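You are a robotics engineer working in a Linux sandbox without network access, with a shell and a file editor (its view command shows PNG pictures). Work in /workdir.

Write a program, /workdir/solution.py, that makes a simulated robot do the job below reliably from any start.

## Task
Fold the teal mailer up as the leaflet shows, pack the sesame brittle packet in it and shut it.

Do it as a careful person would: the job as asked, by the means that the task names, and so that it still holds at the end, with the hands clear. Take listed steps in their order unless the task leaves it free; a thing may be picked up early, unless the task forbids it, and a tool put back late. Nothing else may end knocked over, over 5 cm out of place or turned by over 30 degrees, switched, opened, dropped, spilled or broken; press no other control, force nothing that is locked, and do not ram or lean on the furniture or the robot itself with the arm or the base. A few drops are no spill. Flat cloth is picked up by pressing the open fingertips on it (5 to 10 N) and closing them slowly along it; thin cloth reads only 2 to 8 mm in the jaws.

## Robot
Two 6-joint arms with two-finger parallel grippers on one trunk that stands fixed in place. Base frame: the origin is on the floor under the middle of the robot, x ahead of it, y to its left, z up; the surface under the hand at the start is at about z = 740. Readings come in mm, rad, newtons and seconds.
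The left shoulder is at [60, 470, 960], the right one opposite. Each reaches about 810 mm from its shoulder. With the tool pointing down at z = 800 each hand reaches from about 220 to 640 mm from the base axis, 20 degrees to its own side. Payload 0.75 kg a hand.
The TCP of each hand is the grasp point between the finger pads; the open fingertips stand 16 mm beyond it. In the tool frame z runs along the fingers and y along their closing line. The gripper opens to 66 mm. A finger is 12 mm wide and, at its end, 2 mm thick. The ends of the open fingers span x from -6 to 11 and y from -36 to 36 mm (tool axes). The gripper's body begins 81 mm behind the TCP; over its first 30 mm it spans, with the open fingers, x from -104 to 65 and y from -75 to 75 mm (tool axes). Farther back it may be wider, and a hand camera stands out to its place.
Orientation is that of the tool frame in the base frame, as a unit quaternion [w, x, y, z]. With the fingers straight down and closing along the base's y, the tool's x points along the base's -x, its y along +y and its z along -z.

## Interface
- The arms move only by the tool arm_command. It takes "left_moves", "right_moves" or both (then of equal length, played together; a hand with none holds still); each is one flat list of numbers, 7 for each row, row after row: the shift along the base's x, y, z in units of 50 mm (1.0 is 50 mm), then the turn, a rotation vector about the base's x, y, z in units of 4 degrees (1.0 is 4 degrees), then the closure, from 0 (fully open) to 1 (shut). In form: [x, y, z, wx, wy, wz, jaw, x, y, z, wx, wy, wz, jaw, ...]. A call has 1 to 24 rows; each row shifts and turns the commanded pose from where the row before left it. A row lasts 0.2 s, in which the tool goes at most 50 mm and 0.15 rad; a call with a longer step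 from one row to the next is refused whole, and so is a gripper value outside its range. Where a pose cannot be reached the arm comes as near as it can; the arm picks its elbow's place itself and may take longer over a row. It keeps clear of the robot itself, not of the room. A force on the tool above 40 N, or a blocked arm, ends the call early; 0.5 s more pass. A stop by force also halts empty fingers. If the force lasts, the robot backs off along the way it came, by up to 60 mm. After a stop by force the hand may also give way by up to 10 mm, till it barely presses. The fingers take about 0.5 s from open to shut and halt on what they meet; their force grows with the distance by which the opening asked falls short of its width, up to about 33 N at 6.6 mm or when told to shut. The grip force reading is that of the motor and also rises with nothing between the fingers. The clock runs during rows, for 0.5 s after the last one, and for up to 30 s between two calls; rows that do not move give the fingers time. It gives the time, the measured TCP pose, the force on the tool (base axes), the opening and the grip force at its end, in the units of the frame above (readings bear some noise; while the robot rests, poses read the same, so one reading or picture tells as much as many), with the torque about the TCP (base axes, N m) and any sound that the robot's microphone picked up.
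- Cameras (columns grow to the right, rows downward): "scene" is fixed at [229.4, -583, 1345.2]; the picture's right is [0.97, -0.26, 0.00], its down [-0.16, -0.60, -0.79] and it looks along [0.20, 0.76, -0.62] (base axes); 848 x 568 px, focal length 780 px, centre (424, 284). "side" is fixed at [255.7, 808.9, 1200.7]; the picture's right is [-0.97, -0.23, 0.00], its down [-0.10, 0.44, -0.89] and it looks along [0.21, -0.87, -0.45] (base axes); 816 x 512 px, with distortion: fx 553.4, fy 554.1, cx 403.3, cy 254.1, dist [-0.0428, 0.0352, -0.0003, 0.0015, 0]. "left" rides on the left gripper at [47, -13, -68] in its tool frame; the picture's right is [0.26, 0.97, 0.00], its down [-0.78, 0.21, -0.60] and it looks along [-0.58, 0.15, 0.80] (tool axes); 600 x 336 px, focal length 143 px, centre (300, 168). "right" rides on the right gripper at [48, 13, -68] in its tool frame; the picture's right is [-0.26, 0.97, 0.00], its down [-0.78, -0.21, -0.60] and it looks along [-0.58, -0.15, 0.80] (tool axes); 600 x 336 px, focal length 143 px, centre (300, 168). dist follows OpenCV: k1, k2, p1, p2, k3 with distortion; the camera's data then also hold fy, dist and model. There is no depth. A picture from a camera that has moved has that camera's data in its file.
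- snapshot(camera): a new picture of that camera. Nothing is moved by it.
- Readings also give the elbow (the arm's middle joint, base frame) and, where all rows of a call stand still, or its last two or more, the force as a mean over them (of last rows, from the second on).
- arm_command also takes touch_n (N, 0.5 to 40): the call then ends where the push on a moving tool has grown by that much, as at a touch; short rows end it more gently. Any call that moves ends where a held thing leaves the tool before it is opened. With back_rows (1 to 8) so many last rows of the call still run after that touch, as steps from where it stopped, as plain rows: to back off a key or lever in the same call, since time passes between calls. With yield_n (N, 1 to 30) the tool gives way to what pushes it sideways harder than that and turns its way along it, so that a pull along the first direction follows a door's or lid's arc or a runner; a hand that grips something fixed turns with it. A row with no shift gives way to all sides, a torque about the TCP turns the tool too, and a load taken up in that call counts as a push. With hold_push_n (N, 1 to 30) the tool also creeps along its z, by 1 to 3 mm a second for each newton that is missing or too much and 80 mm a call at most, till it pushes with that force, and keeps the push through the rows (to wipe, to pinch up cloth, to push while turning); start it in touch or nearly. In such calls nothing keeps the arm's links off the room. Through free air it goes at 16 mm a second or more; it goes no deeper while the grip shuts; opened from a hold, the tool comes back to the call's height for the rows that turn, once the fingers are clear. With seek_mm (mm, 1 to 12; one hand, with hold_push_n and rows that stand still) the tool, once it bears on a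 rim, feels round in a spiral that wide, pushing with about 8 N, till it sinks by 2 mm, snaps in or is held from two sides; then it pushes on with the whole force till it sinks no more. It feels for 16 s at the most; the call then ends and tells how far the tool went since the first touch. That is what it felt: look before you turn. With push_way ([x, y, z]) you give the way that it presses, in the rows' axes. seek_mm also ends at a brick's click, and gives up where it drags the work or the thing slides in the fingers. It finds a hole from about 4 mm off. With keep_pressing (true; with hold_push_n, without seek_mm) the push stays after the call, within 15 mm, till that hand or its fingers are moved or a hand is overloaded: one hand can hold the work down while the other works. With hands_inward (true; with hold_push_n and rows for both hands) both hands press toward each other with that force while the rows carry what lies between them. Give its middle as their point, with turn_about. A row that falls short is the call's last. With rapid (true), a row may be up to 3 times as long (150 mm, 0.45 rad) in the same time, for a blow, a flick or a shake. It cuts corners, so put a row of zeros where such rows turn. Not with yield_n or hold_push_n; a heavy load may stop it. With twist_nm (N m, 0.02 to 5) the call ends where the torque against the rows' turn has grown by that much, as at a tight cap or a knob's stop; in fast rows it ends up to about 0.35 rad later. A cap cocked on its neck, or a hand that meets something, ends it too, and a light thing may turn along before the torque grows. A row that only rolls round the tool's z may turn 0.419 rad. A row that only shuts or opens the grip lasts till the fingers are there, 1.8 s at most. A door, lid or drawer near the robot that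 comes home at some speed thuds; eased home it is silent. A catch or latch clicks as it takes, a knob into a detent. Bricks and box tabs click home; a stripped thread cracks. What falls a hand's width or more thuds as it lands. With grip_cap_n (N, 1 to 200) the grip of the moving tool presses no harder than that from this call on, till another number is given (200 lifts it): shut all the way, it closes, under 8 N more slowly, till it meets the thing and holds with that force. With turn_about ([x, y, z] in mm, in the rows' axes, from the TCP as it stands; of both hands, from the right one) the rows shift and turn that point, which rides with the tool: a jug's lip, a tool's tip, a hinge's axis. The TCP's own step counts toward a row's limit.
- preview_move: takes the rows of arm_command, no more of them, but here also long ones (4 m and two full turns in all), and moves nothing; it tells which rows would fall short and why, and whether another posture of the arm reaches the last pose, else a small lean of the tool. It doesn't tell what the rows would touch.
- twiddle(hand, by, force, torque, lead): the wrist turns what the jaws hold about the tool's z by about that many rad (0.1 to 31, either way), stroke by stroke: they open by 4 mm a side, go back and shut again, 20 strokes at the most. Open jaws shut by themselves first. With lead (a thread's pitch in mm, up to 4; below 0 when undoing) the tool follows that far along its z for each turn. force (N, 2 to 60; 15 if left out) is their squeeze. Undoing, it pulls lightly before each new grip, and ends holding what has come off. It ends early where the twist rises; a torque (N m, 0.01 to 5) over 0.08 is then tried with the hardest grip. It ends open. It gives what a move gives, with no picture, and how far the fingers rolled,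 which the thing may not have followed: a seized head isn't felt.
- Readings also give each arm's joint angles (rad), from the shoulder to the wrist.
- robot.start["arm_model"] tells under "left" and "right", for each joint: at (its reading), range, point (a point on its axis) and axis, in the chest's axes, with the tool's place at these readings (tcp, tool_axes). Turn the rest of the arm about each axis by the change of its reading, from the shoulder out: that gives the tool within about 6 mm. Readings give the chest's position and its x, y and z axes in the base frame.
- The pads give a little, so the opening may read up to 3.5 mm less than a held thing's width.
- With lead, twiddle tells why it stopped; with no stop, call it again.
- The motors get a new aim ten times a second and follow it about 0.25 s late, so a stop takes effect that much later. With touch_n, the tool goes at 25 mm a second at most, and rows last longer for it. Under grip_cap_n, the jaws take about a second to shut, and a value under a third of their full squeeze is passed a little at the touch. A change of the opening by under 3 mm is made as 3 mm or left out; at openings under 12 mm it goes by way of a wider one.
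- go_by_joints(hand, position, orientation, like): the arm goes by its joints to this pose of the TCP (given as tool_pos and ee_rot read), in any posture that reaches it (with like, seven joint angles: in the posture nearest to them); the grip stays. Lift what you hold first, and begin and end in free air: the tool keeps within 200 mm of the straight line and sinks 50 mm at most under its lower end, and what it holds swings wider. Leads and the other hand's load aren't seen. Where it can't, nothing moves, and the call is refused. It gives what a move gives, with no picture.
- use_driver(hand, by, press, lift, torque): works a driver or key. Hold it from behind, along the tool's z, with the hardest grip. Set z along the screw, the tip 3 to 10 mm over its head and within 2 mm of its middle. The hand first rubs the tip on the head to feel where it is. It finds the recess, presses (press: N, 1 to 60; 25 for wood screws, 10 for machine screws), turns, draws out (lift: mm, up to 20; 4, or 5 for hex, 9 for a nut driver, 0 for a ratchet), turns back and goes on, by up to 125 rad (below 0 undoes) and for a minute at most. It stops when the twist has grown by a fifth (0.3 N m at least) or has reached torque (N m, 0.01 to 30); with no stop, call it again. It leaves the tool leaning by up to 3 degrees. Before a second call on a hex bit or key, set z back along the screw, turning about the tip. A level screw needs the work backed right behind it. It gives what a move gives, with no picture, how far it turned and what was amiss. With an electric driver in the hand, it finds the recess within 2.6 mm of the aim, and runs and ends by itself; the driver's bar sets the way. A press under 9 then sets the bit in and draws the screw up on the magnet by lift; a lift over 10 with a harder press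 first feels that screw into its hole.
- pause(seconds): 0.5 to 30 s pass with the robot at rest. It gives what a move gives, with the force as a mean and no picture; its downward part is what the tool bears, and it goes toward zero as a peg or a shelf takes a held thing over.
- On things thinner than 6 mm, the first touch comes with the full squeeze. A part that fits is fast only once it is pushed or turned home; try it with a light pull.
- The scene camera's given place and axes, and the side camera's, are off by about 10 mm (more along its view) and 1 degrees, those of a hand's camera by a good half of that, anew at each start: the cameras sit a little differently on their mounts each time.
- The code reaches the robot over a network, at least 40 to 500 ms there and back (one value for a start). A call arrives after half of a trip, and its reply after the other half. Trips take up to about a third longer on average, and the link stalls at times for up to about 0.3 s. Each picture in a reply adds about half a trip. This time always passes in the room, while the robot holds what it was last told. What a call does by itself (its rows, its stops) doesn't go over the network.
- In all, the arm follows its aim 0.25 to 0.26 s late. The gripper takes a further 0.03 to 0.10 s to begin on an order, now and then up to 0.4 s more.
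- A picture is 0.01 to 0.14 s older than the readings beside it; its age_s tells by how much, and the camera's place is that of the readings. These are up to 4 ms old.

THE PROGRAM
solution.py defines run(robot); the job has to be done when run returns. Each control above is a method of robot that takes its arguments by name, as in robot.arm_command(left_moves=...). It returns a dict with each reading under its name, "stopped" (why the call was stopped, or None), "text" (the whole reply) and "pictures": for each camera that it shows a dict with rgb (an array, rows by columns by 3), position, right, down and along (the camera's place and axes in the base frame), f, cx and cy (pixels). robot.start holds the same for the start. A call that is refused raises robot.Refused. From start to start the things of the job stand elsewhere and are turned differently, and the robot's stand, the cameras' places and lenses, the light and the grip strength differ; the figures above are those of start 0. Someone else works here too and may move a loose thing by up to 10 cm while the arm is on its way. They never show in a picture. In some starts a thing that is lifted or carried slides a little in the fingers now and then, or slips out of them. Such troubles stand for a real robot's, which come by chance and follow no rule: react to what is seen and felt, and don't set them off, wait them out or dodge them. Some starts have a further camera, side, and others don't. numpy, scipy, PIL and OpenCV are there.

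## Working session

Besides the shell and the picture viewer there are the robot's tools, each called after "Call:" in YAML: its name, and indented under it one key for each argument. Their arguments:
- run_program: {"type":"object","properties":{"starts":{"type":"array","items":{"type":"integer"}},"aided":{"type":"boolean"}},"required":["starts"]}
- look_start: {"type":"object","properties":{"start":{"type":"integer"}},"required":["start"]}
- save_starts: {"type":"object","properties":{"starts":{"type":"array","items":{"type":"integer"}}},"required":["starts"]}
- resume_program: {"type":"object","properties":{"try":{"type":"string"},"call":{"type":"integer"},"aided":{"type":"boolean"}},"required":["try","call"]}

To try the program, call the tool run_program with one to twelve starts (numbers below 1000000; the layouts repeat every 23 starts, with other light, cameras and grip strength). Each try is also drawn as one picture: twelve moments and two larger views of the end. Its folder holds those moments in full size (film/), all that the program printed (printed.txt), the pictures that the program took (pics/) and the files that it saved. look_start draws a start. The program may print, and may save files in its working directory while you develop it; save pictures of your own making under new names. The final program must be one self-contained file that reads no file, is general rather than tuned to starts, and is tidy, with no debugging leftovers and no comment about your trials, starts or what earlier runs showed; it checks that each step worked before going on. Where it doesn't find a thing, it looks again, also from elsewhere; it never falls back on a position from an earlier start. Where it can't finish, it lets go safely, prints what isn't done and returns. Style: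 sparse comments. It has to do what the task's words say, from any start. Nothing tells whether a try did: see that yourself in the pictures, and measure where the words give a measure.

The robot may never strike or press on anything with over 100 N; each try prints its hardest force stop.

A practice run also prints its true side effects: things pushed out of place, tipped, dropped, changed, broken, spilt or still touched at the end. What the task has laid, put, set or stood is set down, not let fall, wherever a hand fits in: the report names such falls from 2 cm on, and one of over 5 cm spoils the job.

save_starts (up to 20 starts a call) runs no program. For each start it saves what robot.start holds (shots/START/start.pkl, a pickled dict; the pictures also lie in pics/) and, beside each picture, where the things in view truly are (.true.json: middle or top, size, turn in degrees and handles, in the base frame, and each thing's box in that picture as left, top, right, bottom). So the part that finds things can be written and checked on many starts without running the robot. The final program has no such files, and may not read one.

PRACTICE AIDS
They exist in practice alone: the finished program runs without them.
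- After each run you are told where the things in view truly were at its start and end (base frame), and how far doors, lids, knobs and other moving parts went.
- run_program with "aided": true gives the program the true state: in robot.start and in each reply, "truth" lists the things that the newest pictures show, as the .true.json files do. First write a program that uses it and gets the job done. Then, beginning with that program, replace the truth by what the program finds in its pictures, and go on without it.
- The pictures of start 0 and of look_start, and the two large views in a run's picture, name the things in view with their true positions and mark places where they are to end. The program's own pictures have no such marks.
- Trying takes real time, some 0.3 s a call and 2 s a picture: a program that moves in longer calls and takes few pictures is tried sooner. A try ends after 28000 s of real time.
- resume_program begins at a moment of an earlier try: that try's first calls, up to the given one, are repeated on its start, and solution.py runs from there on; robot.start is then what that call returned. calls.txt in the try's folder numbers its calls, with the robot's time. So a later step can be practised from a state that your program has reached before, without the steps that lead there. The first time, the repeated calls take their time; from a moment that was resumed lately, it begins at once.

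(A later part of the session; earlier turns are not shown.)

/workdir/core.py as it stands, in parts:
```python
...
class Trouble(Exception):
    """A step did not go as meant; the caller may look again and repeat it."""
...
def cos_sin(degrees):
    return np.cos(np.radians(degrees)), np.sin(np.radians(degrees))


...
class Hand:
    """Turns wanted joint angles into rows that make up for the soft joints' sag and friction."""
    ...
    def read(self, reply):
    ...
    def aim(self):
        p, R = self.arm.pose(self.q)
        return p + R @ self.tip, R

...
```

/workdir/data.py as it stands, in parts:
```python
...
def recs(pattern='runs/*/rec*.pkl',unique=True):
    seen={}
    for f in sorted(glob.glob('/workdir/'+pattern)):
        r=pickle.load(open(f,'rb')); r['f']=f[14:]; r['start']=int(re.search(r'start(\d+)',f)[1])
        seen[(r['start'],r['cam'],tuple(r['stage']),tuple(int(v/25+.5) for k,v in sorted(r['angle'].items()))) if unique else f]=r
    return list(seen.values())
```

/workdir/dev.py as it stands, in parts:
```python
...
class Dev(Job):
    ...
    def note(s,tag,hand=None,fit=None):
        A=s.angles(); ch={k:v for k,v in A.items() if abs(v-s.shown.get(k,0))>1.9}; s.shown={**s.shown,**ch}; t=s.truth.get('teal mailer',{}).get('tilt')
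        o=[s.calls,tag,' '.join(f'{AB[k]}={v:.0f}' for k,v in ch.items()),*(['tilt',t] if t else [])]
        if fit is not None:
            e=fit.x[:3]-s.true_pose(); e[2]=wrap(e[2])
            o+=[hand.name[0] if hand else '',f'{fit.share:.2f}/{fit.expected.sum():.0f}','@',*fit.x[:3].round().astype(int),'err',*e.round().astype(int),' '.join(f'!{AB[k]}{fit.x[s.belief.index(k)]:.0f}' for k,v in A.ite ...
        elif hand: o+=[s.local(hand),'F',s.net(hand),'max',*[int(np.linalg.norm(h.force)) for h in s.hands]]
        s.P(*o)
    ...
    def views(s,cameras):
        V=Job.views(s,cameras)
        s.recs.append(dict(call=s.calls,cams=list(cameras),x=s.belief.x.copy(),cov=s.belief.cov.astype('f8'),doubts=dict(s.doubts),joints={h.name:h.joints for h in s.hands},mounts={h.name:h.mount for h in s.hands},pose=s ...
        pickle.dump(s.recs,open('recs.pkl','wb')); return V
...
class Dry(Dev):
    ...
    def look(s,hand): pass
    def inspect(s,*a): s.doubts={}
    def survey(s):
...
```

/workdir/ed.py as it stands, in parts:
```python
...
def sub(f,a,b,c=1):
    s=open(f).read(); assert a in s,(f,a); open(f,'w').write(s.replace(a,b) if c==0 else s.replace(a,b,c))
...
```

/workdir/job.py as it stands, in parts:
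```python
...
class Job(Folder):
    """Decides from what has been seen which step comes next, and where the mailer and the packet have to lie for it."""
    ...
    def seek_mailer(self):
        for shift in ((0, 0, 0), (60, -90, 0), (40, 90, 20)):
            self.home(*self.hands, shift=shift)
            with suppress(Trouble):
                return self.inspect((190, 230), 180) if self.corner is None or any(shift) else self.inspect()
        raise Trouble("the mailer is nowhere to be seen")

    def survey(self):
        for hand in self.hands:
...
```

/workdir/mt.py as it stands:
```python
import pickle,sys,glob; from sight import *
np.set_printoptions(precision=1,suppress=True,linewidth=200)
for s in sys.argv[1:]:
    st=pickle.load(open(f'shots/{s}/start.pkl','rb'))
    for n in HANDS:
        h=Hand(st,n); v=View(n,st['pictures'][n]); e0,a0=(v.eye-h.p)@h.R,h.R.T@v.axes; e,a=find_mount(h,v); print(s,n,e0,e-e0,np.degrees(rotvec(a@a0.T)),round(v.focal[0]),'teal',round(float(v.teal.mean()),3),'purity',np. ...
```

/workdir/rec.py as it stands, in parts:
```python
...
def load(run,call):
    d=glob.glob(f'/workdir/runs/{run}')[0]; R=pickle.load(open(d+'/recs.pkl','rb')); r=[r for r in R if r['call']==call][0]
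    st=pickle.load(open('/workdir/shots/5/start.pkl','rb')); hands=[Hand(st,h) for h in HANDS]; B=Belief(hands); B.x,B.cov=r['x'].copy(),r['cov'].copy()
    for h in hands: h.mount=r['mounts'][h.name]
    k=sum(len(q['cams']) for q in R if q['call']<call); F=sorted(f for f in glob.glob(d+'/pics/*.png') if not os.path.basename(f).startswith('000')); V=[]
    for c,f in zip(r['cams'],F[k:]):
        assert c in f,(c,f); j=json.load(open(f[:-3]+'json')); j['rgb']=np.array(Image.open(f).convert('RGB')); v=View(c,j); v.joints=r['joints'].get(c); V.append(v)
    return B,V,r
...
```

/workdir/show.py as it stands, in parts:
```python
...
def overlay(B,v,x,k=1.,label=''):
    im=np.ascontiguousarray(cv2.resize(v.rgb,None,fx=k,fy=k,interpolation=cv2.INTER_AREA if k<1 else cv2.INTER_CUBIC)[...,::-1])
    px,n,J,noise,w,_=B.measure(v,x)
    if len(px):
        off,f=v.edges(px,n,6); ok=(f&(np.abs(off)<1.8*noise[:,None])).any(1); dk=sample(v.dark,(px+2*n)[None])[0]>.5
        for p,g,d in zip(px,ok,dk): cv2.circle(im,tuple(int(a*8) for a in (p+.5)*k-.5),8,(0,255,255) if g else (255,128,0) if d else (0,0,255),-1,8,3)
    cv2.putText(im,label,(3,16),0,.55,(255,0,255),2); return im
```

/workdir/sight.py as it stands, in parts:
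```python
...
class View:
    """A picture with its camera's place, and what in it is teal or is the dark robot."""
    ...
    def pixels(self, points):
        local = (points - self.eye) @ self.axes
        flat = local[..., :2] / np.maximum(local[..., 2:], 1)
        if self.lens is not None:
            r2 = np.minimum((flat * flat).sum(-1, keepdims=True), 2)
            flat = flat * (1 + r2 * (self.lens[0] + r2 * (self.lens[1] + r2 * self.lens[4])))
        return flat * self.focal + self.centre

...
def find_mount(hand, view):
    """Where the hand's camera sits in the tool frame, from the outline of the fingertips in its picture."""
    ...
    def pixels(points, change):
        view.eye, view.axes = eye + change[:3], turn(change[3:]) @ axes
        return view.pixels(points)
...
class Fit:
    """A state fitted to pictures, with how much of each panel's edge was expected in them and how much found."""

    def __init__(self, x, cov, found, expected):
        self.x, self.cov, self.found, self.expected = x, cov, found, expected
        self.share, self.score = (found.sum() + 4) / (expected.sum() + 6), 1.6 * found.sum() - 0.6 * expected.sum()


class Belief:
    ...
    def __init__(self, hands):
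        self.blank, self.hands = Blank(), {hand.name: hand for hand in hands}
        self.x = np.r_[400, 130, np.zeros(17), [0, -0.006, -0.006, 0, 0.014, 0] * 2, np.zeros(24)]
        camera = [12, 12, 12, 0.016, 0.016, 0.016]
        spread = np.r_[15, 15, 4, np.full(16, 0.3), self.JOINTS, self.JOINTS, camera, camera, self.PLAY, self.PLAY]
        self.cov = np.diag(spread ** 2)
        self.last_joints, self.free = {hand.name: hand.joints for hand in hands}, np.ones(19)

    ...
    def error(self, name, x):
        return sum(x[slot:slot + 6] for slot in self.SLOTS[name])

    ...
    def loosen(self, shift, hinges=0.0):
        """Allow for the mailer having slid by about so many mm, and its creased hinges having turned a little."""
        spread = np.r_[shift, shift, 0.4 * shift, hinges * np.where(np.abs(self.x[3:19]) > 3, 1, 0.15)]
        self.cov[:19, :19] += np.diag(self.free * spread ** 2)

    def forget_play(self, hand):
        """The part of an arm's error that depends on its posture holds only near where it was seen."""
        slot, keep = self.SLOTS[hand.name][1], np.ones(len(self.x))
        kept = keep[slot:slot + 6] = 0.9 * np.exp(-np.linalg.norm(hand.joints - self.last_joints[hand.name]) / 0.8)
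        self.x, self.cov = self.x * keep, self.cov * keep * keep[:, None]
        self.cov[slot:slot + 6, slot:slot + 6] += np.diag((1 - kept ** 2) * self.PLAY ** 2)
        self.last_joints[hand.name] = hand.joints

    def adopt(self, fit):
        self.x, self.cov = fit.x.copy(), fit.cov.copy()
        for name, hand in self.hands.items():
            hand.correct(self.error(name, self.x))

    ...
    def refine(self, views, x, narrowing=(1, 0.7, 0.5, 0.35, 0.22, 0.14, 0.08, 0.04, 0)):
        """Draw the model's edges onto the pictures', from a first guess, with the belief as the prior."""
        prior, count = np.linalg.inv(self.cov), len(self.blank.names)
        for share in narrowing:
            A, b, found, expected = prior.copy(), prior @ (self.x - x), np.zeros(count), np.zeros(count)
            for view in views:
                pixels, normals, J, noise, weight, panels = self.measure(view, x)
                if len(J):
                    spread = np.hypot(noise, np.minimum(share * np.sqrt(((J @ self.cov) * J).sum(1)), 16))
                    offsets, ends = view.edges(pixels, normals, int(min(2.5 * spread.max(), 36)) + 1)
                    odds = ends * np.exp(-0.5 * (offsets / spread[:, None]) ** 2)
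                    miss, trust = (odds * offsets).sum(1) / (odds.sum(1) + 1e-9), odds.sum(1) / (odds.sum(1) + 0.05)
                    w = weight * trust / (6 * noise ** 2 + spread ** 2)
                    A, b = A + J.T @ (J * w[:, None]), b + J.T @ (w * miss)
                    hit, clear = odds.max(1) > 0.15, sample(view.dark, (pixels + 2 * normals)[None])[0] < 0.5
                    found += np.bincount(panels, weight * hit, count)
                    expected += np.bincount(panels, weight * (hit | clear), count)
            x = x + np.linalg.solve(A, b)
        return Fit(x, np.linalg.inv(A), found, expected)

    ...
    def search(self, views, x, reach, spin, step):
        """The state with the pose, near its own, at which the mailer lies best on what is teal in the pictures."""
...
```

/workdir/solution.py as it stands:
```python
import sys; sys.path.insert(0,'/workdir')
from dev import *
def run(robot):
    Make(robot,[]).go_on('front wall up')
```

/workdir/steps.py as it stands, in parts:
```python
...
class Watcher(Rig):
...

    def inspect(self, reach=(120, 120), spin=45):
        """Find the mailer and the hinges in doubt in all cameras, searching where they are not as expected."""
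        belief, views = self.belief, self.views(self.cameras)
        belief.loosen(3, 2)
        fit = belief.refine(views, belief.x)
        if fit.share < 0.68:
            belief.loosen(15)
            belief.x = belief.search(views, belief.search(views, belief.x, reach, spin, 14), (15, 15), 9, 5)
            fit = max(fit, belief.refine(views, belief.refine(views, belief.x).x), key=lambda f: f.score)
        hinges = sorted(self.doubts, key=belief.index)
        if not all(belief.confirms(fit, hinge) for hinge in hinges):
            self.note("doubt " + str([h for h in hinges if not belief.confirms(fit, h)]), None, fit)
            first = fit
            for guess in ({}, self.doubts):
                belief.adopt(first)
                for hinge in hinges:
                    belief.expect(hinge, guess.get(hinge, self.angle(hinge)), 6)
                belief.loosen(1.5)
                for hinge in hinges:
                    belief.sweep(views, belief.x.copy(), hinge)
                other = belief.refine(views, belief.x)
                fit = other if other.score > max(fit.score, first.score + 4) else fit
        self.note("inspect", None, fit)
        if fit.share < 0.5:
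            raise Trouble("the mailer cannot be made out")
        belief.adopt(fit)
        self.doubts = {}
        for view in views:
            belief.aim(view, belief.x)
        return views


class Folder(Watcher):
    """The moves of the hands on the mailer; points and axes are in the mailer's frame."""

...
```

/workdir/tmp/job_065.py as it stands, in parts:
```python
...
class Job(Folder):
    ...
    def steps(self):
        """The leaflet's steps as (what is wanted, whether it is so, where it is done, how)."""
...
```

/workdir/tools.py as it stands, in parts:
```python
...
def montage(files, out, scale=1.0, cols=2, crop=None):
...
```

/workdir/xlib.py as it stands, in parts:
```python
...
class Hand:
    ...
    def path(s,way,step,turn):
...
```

```bash
cd /workdir && cat runs/069_start23008/log.txt | cut -c1-170; python3 mt.py 23008; cat show.py
```

```text
7 inspect   0.70/576 @ 405 179 -14 err -1 1 0 
12 packet seen [336.8 -47.5 -54. ] 1.33 
== 12 the packet out of the way try 0 cpu 2 [ 195. -159.]
14 packet seen [334.8 -42.2 -53. ] 0.88 
16 packet seen [333.2 -41.5 -53. ] 0.97 
23 packet down 47.7  [ 223.6 -277.2   12.7] F [-10 -12  11] max 3 19
25 packet seen [ 559.2 -143.8   44. ] 0.95 
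29 inspect   0.69/543 @ 404 180 -14 err -2 2 0 
== 29 the front wall creased try 0 cpu 5 [ 195. -159.]
31 look  l 0.07/144 @ 404 186 -15 err -2 8 -1 
35 inspect   0.68/532 @ 396 193 -14 err -10 15 0 
37 look  l 0.11/127 @ 397 188 -13 err -9 10 1 
41 inspect   0.69/503 @ 401 187 -14 err -5 9 0 
44 look  r 0.93/97 @ 400 185 -14 err -7 8 0 
46 look  r 0.85/98 @ 400 184 -14 err -7 8 0 
50 dragged  [  32.2 -106.7    4.9] F [ 2 11  2] max 17 11
55 inspect   0.73/577 @ 395 50 -23 err -3 5 0 
57 look  l 0.18/157 @ 393 49 -24 err -5 4 -1 
61 inspect   0.71/583 @ 395 50 -23 err -3 5 0 
63 look  l 0.15/155 @ 391 44 -24 err -7 -1 -1 
67 inspect   0.69/577 @ 394 49 -23 err -4 4 0 
70 look  r 0.89/102 @ 394 50 -23 err -4 5 0 
72 look  r 0.86/70 @ 394 49 -23 err -4 4 0 
77 dragged  [ 52.2 -87.4   2.7] F [ 3 13  0] max 17 12
82 inspect   0.69/573 @ 379 49 -38 err -4 4 0 
84 look  r 0.86/128 @ 379 49 -38 err -4 4 0 
86 look  r 0.83/129 @ 379 49 -38 err -4 4 0 
88 hold  [ -0.  -65.9   4.2] F [ 0  3 14] max 6 14
90 look  l 0.19/79 @ 380 56 -38 err -3 12 0 
94 inspect   0.74/527 @ 377 49 -38 err -6 5 0 
96 look  l 0.30/115 @ 374 43 -38 err -8 -1 0 
100 inspect   0.71/546 @ 378 49 -38 err -4 5 0 
102 landed  [ -6.1 272.5   6.5] F [ 8  5 11] max 14 15
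103 edge  [ -5.5 253.7   6.5] F [12 11 -2] max 15 17
104 peel lid=20 T=7 B=7 [ -9.7 235.3  85.5] F [11 14  0] max 18 18
105 peeled lid=6 T=1 B=-0 [ -7.1 271.5  30.5] F [-12  -5   2] max 13 18
107 under  [ -5.6 248.4   8.8] F [13  5 -7] max 15 17
109 swept F=55 o-=3 lid=23 B=17 o+=4 tilt 55 [ -5.3  16.8 270. ] F [-14   2  -5] max 15 20
118 inspect F=26 lid=8 B=2 o+=1  0.69/439 @ 371 42 -37 err -5 5 1 
== 118 the front wall up try 0 cpu 15 
STOP
END 118 [376.  37. -38.] {'fe-': 0, 'F': 26, 'o-': 1, 'lid': 8, 'fe+': 0, 'T': 1, 't-': 0, 'w-': 0, 'i-': 0, 'B': 2, 'w+': 0, 'be-': 0, 'o+': 1, 't+': 0, 'i+': 0, 'be+': 
23008 left [ 47.3 -12.6 -67.7] [ 3.2  2.9 -8.7] [ 0.3 -0.  -0.6] 143 teal 0.095 purity [44. 46. 47.]
23008 right [ 47.5  12.6 -66.5] [ 0.3 -3.6  0.7] [ 0.2  0.1 -0.2] 143 teal 0.11 purity [43. 46. 47.]
import numpy as np,cv2
from sight import *
def overlay(B,v,x,k=1.,label=''):
    im=np.ascontiguousarray(cv2.resize(v.rgb,None,fx=k,fy=k,interpolation=cv2.INTER_AREA if k<1 else cv2.INTER_CUBIC)[...,::-1])
    px,n,J,noise,w,_=B.measure(v,x)
    if len(px):
        off,f=v.edges(px,n,6); ok=(f&(np.abs(off)<1.8*noise[:,None])).any(1); dk=sample(v.dark,(px+2*n)[None])[0]>.5
        for p,g,d in zip(px,ok,dk): cv2.circle(im,tuple(int(a*8) for a in (p+.5)*k-.5),8,(0,255,255) if g else (255,128,0) if d else (0,0,255),-1,8,3)
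    cv2.putText(im,label,(3,16),0,.55,(255,0,255),2); return im
```

```bash
cd /workdir && python3 rec.py '069*' 29 31 57 && cat > tmp/mv.py <<'E'
import pickle,sys; sys.path.insert(0,'/workdir'); from sight import *; from tools import montage
ims=[]
for a in sys.argv[1:]:
    s,n=a.split(':'); st=pickle.load(open(f'shots/{s}/start.pkl','rb'))
    h=Hand(st,n); v=View(n,st['pictures'][n]); e0,a0=(v.eye-h.p)@h.R,h.R.T@v.axes; e,A=find_mount(h,v)
    half=h.opening/2; P=[]
    for sg in(-1,1):
        for a_,b,k in (((-9.7, half + 2.4, -8), (-2, half + 0.2, 14), 10), ((0.7, half, 16), (5.9, half, 16), 6),((8.6, half + 4.6, 13), (12.5, half + 10.9, -4), 10)): P+=list(np.linspace(a_,b,k)*[1,sg,1])
    P=np.array(P); K=4; im=cv2.resize(np.clip(255*(v.rgb/255.)**.6,0,255).astype('u1'),None,fx=K,fy=K,interpolation=cv2.INTER_CUBIC)[...,::-1].copy()
    for (v.eye,v.axes),c in(((e0,a0),(255,0,0)),((e,A),(0,0,255))):
        for p in v.pixels(P): cv2.circle(im,tuple(int(x) for x in (p+.5)*K),2,c,-1)
    ims.append(im[130*K:300*K,170*K:430*K])
montage(ims,'tmp/a.png',1,1)
E
python3 tmp/mv.py 23008:left 23008:right
```

```text
29 ['work', 'inspect'] prior [405.4 178.9 -13.6   0.1  -0.1  -0.    0. ] fit [404.2 180.3 -13.6   0.2  -0.1  -0.1   0. ] 0.69 true [406. 178. -14.] [0, 0, 0, 0]
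31 ['drag', 'enter', 'look'] prior [404.1 180.3 -13.6   0.2  -0.1  -0.1   0. ] fit [406.8 180.  -13.8   0.2  -0.   -0.1   0. ] 0.05 true [406. 178. -14.] [0, 0, 0, 0]
57 ['drag', 'enter', 'look'] prior [394.6  49.9 -22.7   0.1  -0.1  -0.1   0.5] fit [395.1  49.5 -22.7   0.2  -0.1  -0.1   0.5] 0.17 true [398.  45. -23.] [0, 0, 0, 0]
```

View /workdir/tmp/m.png

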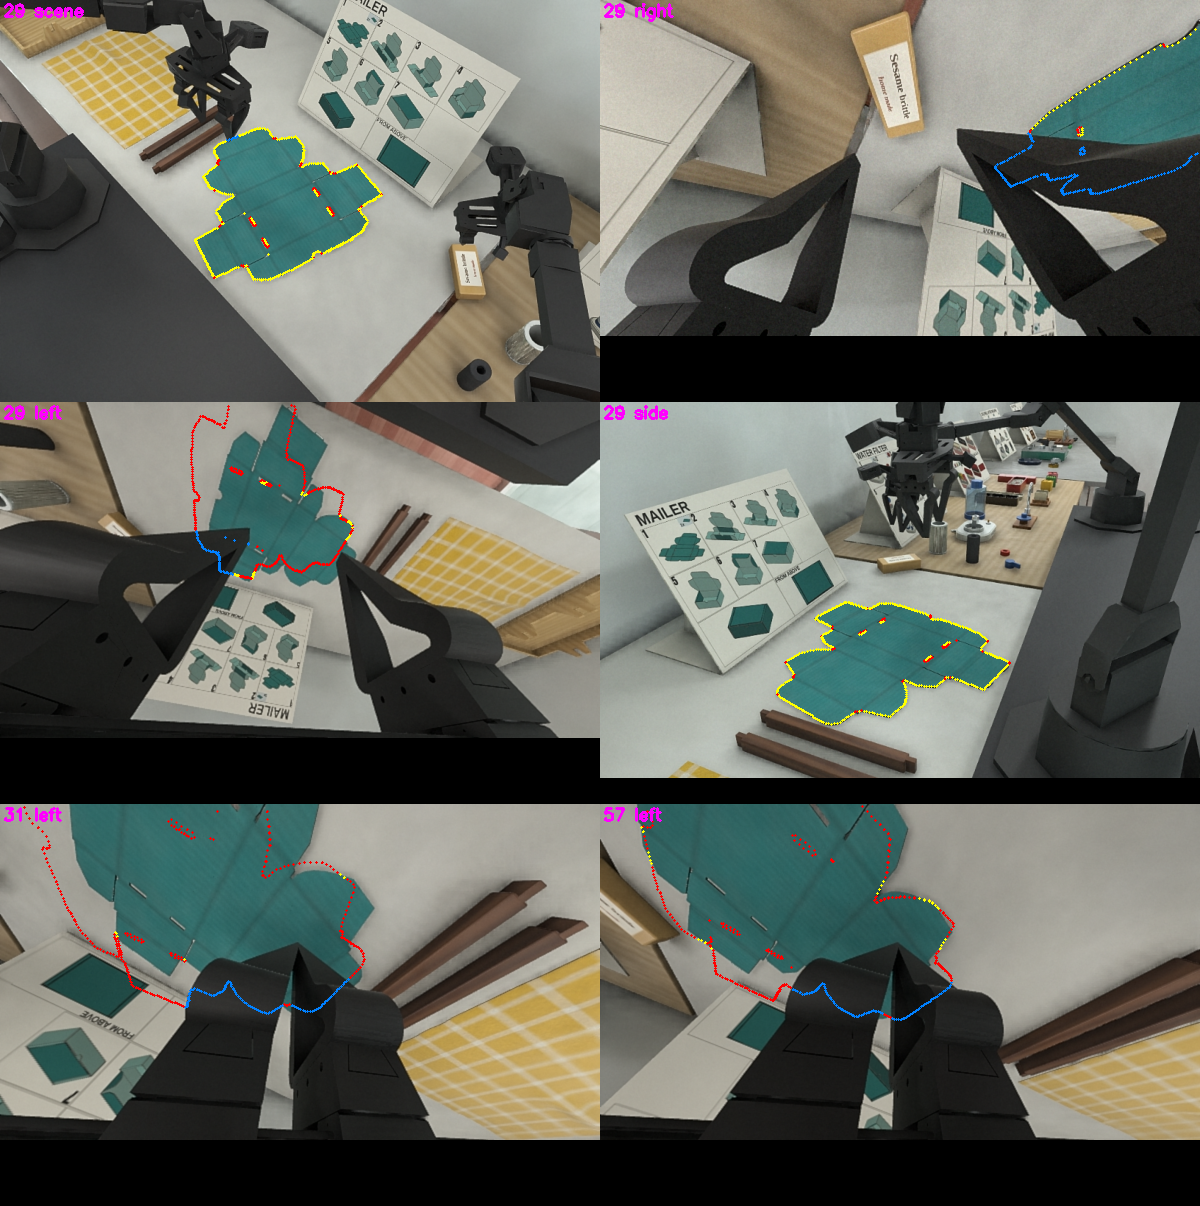

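View /workdir/tmp/a.png

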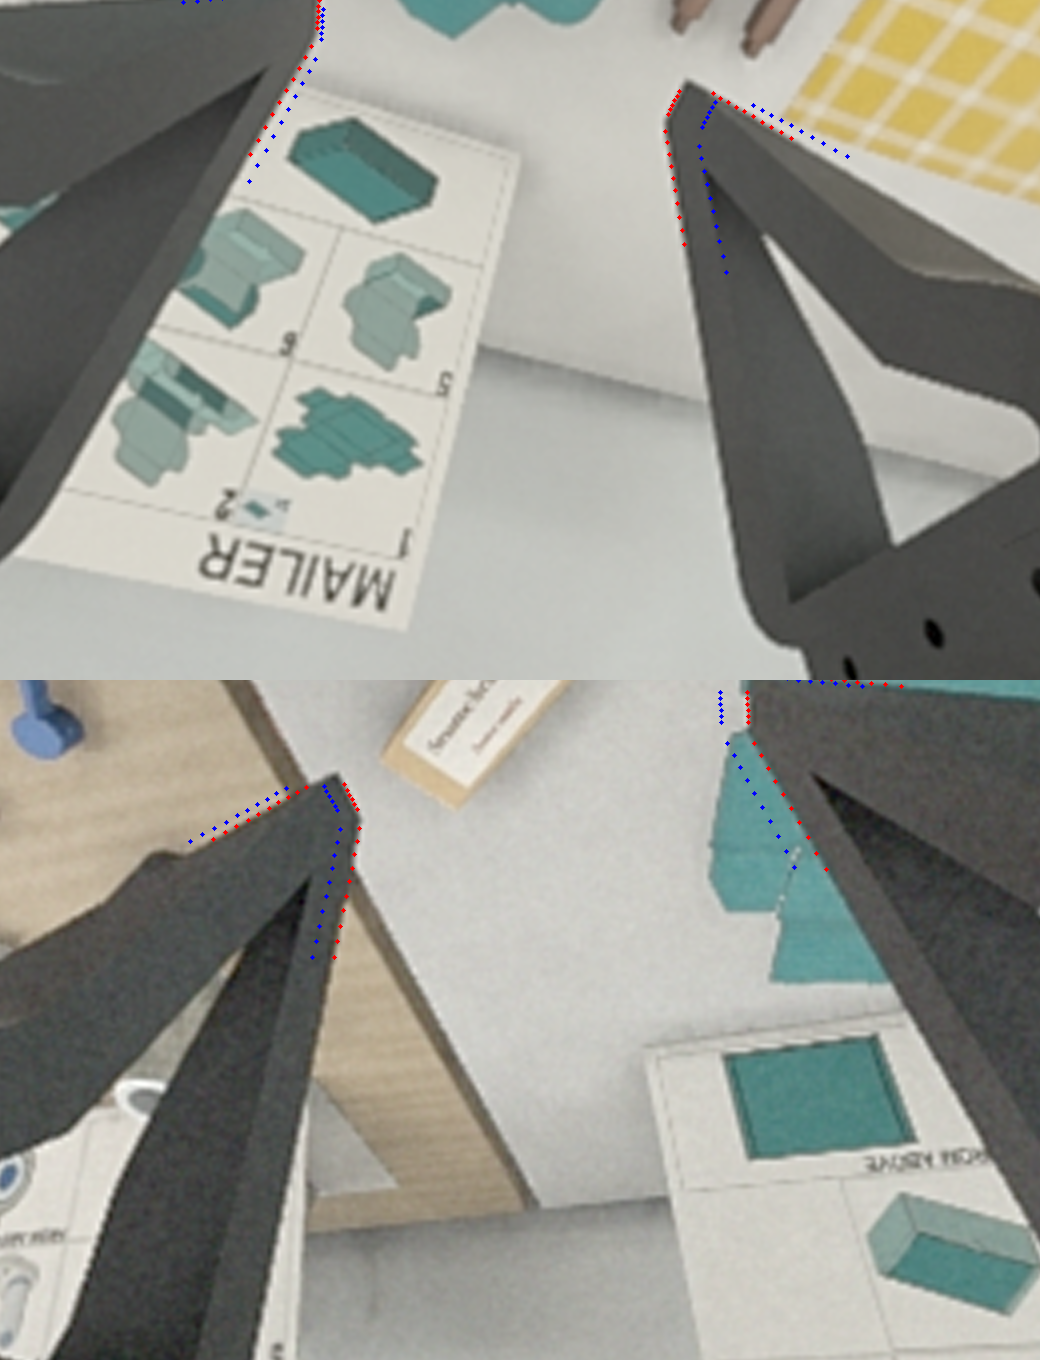

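```bash
cd /workdir && cat > tmp/t1.py <<'E'
import sys; sys.path.insert(0,'/workdir')
from rec import *
B,V,r=load('069*',7)
print(B.x[:3],r['pose'],r['stage'])
B.loosen(3,2); fit=B.refine(V,B.x); print(fit.x[:3],fit.share,1000*B.error('left',fit.x),1000*B.error('right',fit.x))
ims=[overlay(B,v,fit.x,600/v.rgb.shape[1],v.name) for v in V if v.name=='left']
B.loosen(15); B.x=B.search(V,B.search(V,B.x,(190,230),180,14),(15,15),9,5); print(B.x[:3])
ims+=[overlay(B,v,B.x,600/v.rgb.shape[1],v.name) for v in V if v.name=='left']
f=B.refine(V,B.refine(V,B.x).x); print(f.x[:3],f.share,1000*B.error('left',f.x),1000*B.error('right',f.x))
ims+=[overlay(B,v,f.x,600/v.rgb.shape[1],v.name) for v in V if v.name=='left']
montage(ims,'/workdir/tmp/m.png',1,2)
E
python3 tmp/t1.py
```

```text
[400. 130.   0.] [406. 178. -14.] ['work', 'survey', 'seek_mailer', 'inspect']
[405.5 179.  -13.6] 0.7007816669623823 [   3.4   -5.7   -6.   -71.7   19.5 -114.6] [-3.3 -5.6 -3.8 20.  16.8 13.4]
[406.  180.  -11.9]
[409.6 178.1 -14.1] 0.8556799866104151 [ -4.5 -10.3  -9.   49.4  10.2  38.7] [-4.1 -5.9 -3.6 19.7 16.3 21.7]
```

```bash
cd /workdir && grep -l "has moved" runs/*/log.txt; python3 - <<'E'
import glob,re,numpy as np
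for f in sorted(glob.glob('runs/0[56]*/log.txt')):
    t=open(f).read()
    for blk in t.split('=='):
        pass
    P=[(int(m[1]),np.array(m[2].split(),float)) for m in re.finditer(r'(\d+) packet seen \[([^\]]*)\]',t)]
    if len(P)>=3:
        d=[np.linalg.norm(P[i+1][1][:2]-P[i][1][:2]) for i in range(len(P)-1)]
        print(f.split('/')[1],np.round(d).astype(int))
E
```

```text
056_start19 [ 3  1 49]
057_start5 [  8   2 127   2   2   2   4   1]
058_start20 [ 1  1 50]
058_start5 [ 10   1 177]
059_start20 [  2 250]
061_start0 [ 5  2 36]
061_start10 [  4   2 102   5   2 216]
061_start12 [  4   3  13   3   1 194]
061_start16 [  4   2  85   6   1 238]
061_start2 [  3   2 177   6   5 230]
061_start5 [ 10   1 178]
061_start7 [  1   2 165   1   1 224]
061_start9 [  4  76   3   2 128  19   2 223]
062_start1 [  4   1 157]
062_start11 [  0   2 116   1   1 230]
062_start14 [  6   3 152  10   0 223]
062_start15 [21  1 93  2  1 81]
062_start17 [  2   1 105   1   0 233]
062_start18 [  1   1  76   1   2 236]
062_start21 [  6   3 209   9   1 213]
062_start22 [  5  89   2   2 104]
062_start3 [  3   2 132   9   2 244]
062_start4 [  2  63   2   2 133   5   2 240]
062_start6 [ 12   5 129]
062_start8 [  6   2 246]
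065_start115 [  6   2  37   9   1 235]
065_start116 [  4   2 157   2   2 217]
065_start119 [  1   0 192   8   0 239]
065_start120 [  9   2 179   8   4 484   0   0 305   4   1   1]
065_start121 [  7   4 128   6   1 182]
065_start123 [  6   3 245   4   2 226]
065_start124 [0 0 0 0 0 2 0 0 0 1 0 1 0 0 0 0 0 1 0 0 0 0 0]
065_start128 [  3   0 210]
065_start134 [ 15   1 185]
065_start135 [  2   2  52   5   1 235]
065_start137 [0 0 0 0 0 1 0 0 0 0 0 1 0 0 0 0 0 1 0 0 0 0 0]
066_start232 [  4   2 177   6   1 228]
066_start233 [  3   2 130   7   1 240]
066_start237 [  1   4 164   1   0 226]
066_start239 [ 12   8  97   7   2   2   5  58  13   2 218]
066_start240 [  5   2  98   3   1 216]
066_start241 [  0   2 116   1   1 228]
066_start242 [  1   3  18   7   4 200]
066_start244 [  6   2 153  10   0 220]
066_start246 [  5   1  86   6   1 236]
066_start247 [  4   1 107   0   1 227]
066_start248 [  5   2  72   4   0 230]
066_start252 [ 10   3  91   2   2 103   3   2 189]
069_start23008 [  6   2 248]
```

```bash
cd /workdir && cp -r sight.py steps.py job.py core.py tmp/ && python3 - <<'E'
from ed import sub
sub('sight.py','''    """A state fitted to pictures, with how much of each panel's edge was expected in them and how much found."""

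    def __init__(self, x, cov, found, expected):
        self.x, self.cov, self.found, self.expected = x, cov, found, expected
''','''    """A state fitted to pictures, with how much of each panel's edge was expected in each and how much found."""

    def __init__(self, x, cov, found, expected):
        self.x, self.cov, self.found, self.expected = x, cov, found.sum(0), expected.sum(0)
        self.shares = (found.sum(1) + 4) / (expected.sum(1) + 6)
''')
sub('sight.py','''        self.cov = np.diag(spread ** 2)
''','''        self.cov, self.first = np.diag(spread ** 2), (self.x.copy(), spread)
''')
sub('sight.py','''    def forget_play(self, hand):
''','''    def forget(self, camera):
        """Drop what was learnt about the error of a camera, or of the arm that bears it."""
        for i in np.add.outer(self.SLOTS[camera], np.arange(6)).ravel():
            self.cov[i], self.cov[:, i] = 0, 0
            self.x[i], self.cov[i, i] = self.first[0][i], self.first[1][i] ** 2

    def forget_play(self, hand):
''')
sub('sight.py','''            A, b, found, expected = prior.copy(), prior @ (self.x - x), np.zeros(count), np.zeros(count)
            for view in views:
''','''            A, b, (found, expected) = prior.copy(), prior @ (self.x - x), np.zeros((2, len(views), count))
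            for k, view in enumerate(views):
''')
sub('sight.py','''                    found += np.bincount(panels, weight * hit, count)
                    expected += np.bincount(panels, weight * (hit | clear), count)
''','''                    found[k] = np.bincount(panels, weight * hit, count)
                    expected[k] = np.bincount(panels, weight * (hit | clear), count)
''')
sub('steps.py','''    def inspect(self, reach=(120, 120), spin=45):
''','''    def inspect(self, anywhere=False):
''')
sub('steps.py','''        if fit.share < 0.68:
            belief.loosen(15)
''','''        if anywhere or fit.share < 0.68:
            reach, spin = ((190, 230), 180) if anywhere else ((120, 120), 45)
            belief.loosen(15)
''')
sub('steps.py','''        self.note("inspect", None, fit)
        if fit.share < 0.5:
            raise Trouble("the mailer cannot be made out")
''','''        self.note("inspect", None, fit)
        if fit.share < 0.5:
            raise Trouble("the mailer cannot be made out")
        for k, view in enumerate(views):
            if fit.shares[k] < 0.45:
                belief.adopt(fit)
                belief.loosen(2, 1)
                belief.forget(view.name)
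                other = belief.refine(views, belief.refine(views, belief.x).x)
                self.note(f"lost {view.name} {fit.shares[k]:.2f} {other.shares[k]:.2f}", None, other)
                fit = other if other.shares[k] > 0.68 and other.score > fit.score + 10 else fit
''')
sub('job.py','''            with suppress(Trouble):
                return self.inspect((190, 230), 180) if self.corner is None or any(shift) else self.inspect()
''','''            with suppress(Trouble):
                return self.inspect(anywhere=self.corner is None or any(shift))
            for camera in self.cameras:
                self.belief.forget(camera)
''')
sub('dev.py','''f'{fit.share:.2f}/{fit.expected.sum():.0f}',''','''f'{fit.share:.2f}/{fit.expected.sum():.0f}',(fit.shares*100).astype(int) if len(fit.shares)>1 else '',''')
sub('dev.py',"def inspect(s,*a):","def inspect(s,*a,**k):")
E
cat > tmp/t2.py <<'E'
import sys,time; sys.path.insert(0,'/workdir')
from rec import *
import steps
class W(steps.Watcher):
    def __init__(s,B,V): s.belief,s.V,s.cameras,s.doubts=B,V,[v.name for v in V],{}
    def views(s,c):
        for v in s.V: s.belief.aim(v,s.belief.x)
        return s.V
    def note(s,t,h,f): print(' ',t,f.x[:3],(f.shares*100).astype(int),end='')
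for run in sys.argv[2:]:
  for d in sorted(glob.glob('runs/'+run)):
    R=pickle.load(open(d+'/recs.pkl','rb')); r=R[0] if sys.argv[1]=='0' else [q for q in R if q['call']==int(sys.argv[1])][0]
    B,V,r=load(os.path.basename(d),r['call']); t=time.time(); print(os.path.basename(d),r['pose'],end='')
    W(B,V).inspect(sys.argv[1]=='0'); print(1000*B.error('left',B.x)[3:],1000*B.error('right',B.x)[3:],round(time.time()-t,1))
E
python3 tmp/t2.py 0 '066*' '069*' '065*'; python3 tmp/t2.py 35 '069*';  python3 tmp/t2.py 29 '069*'; python3 tmp/t2.py 94 '069*'
```

```text
066_start232 [410. 189.   6.]  inspect [413.9 188.1   5.7] [87 80 83 73][ -1.5 -20.  -22.6] [-7.5 35.4 78.1] 2.5
066_start233 [388. 162. -66.]  inspect [391.5 168.7 -66.1] [88 84 81 82][23.5 19.6 27.5] [37.5 11.2 45.8] 2.6
066_start237 [390. 191. -28.]  inspect [395.4 193.7 -27.5] [83 86 82 88][14.4 12.3 49.2] [  7.8 -14.7  -9.1] 2.6
066_start239 [422. 189. -93.]  inspect [423.7 189.4 -93.1] [86 80 83 78][-12.7  41.6 -15.9] [-6.6 -1.5 -2.2] 2.7
066_start240 [290. 134. -70.]  inspect [287.7 135.1 -70.2] [84 86 76 86][ 30.7  44.4 -16.2] [-2.8 32.6 11.7] 2.4
066_start241 [288. 121. -67.]  inspect [287.7 123.1 -67.4] [82 86 80 83][-19.4  17.7  19.6] [-17.9  31.7 -12.1] 2.3
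066_start242 [452. 176. 150.]  inspect [458.3 179.3 149.9] [85 84 84 80][-20.3   5.   -1.7] [ 5.9  2.5 54.2] 2.3
066_start244 [375.  82. -32.]  inspect [382.6  77.3 -31.2] [85 82 82 87][31.9  9.4 14.7] [-53.1 -21.5 -36.1] 2.3
066_start246 [ 353.  103. -119.]  inspect [ 355.4  109.5 -119.8] [86 83 81 74][-36.4  10.7   6.8] [57.5 27.4 39.6] 2.4
066_start247 [438.  31.  61.]  inspect [442.7  37.6  61.6] [87 84 86 83][-75.4  17.  -32.7] [ 38.6   4.1 -10.7] 2.3
066_start248 [378.  64. -78.]  inspect [381.6  70.8 -77.5] [87 83 81 83][-53.6   7.3 -62.5] [  8.   13.9 -17.7] 2.2
066_start252 [309. 197. -66.]  inspect [312.8 193.9 -65.8] [85 83 76 80][57.9  2.8 32.2] [-25.8  20.9 -71.6] 2.1
069_start23008 [406. 178. -14.]  inspect [409.6 178.1 -14.1] [86 84 81 86][49.4 10.2 38.7] [19.7 16.3 21.7] 2.1
065_start115 [397. 117.  -4.]  inspect [399.8 127.4  -4.3] [79 85 85 85][-10.4  23.5  -6. ] [ 92.8 -13.8 -46.1] 2.4
065_start116 [298. 219. -79.]  inspect [300.9 220.5 -79.3] [84 89 72 84][-41.7  29.7  16.6] [-2.4 34.2 18.3] 2.2
065_start119 [ 374.  102. -125.]  inspect [ 375.9   96.5 -124.3] [82 83 83 87][50.5 29.  28.6] [-81.2  22.4 -78.1] 2.4
065_start120 [ 327.  259. -131.]  inspect [ 327.8  259.3 -130.2] [81 87 78 88][-39.6  11.1 -15.8] [-58.7  15.1 -30.5] 2.2
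065_start121 [319. 191. -83.]  inspect [319.2 196.5 -82.1] [85 89 76 86][-35.1  27.1  -7.6] [ -7.1 -20.5  13.8] 2.1
065_start123 [406. 178. -14.]  inspect [411.5 174.9 -13.8] [85 85 83 86][49.3  4.5 52.8] [ 6.6 16.  26.7] 2.1
065_start124 [422. 189. -93.]  inspect [425.4 191.1 -92.5] [86 81 83 79][-13.   44.7  -6.3] [-20.3  -6.6  14.8] 2.2
065_start128 [ 361.   10. -118.]  inspect [ 362.2   12.9 -117.7] [85 78 84 92][-50.6  29.    5.2] [18.2 19.4 -6. ] 2.1
065_start130 [475. 142.   4.]  inspect [485.1 143.3   4.2] [83 66 79 76][-30.7 -22.9 -54.6] [32.5 46.8 95. ] 2.2
065_start134 [420. -13.   4.]  inspect [421.8 -15.5   4. ] [84 86 86 78][ 19.8  25.5 -32. ] [ -7.9  25.9 -17. ] 2.1
065_start135 [485.  98.  48.]  inspect [488.1 100.3  47.4] [84 87 86 85][-67.7 -20.9   8.3] [-17.2  16.7 -19.6] 2.2
065_start137 [309. 197. -66.]  inspect [311.4 195.9 -65.9] [72 82 77 88][51.   0.1 35.4] [-23.5  19.8 -71.8] 2.2
069_start23008 [406. 178. -14.]  inspect [396.4 192.6 -13.8] [86 87 11 87]  lost left 0.12 0.77 [406.9 182.  -14.1] [86 88 76 87][50.9 11.2 14.8] [29.  14.1 19.2] 1.6
069_start23008 [406. 178. -14.]  inspect [404.1 180.3 -13.6] [86 85 10 86]  lost left 0.11 0.83 [406.9 178.1 -13.7] [87 89 83 86][54.1 14.8 45.8] [21.8 17.7 15.3] 0.9
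069_start23008 [383.  44. -38.]  inspect [377.4  49.1 -37.8] [83 82 17 89]  lost left 0.17 0.87 [378.   48.1 -38. ] [83 81 87 88][49.  33.9 37.8] [43.1 18.7 -2.7] 0.9
```

```bash
cd /workdir && cat >> dev.py <<'E'
class Jolt(Dev):
    TROUBLES=14; armed=False; count=0
    def begin(s,what):
        Dev.begin(s,what)
        if not s.tries.get(what,0):
            s.count+=1; s.armed=(s.count+int(s.corner.sum()))%2==0
    def enter(s,*a,**k):
        if s.armed and not s.holding and all(np.linalg.norm(h.push)<1 for h in s.hands):
            s.armed=False; g=np.random.default_rng(s.calls); d=np.r_[g.uniform(25,100)*np.array(cos_sin(g.uniform(0,360))),g.uniform(-15,15)]
            s.belief.x[:3]+=d; s.P('  > JOLT',d)
        return Job.enter(s,*a,**k)
E
printf "import sys; sys.path.insert(0,'/workdir')\nfrom dev import *\ndef run(robot):\n    Jolt(robot).go_on('')\n" > solution.py
```

```text
(no output)
```

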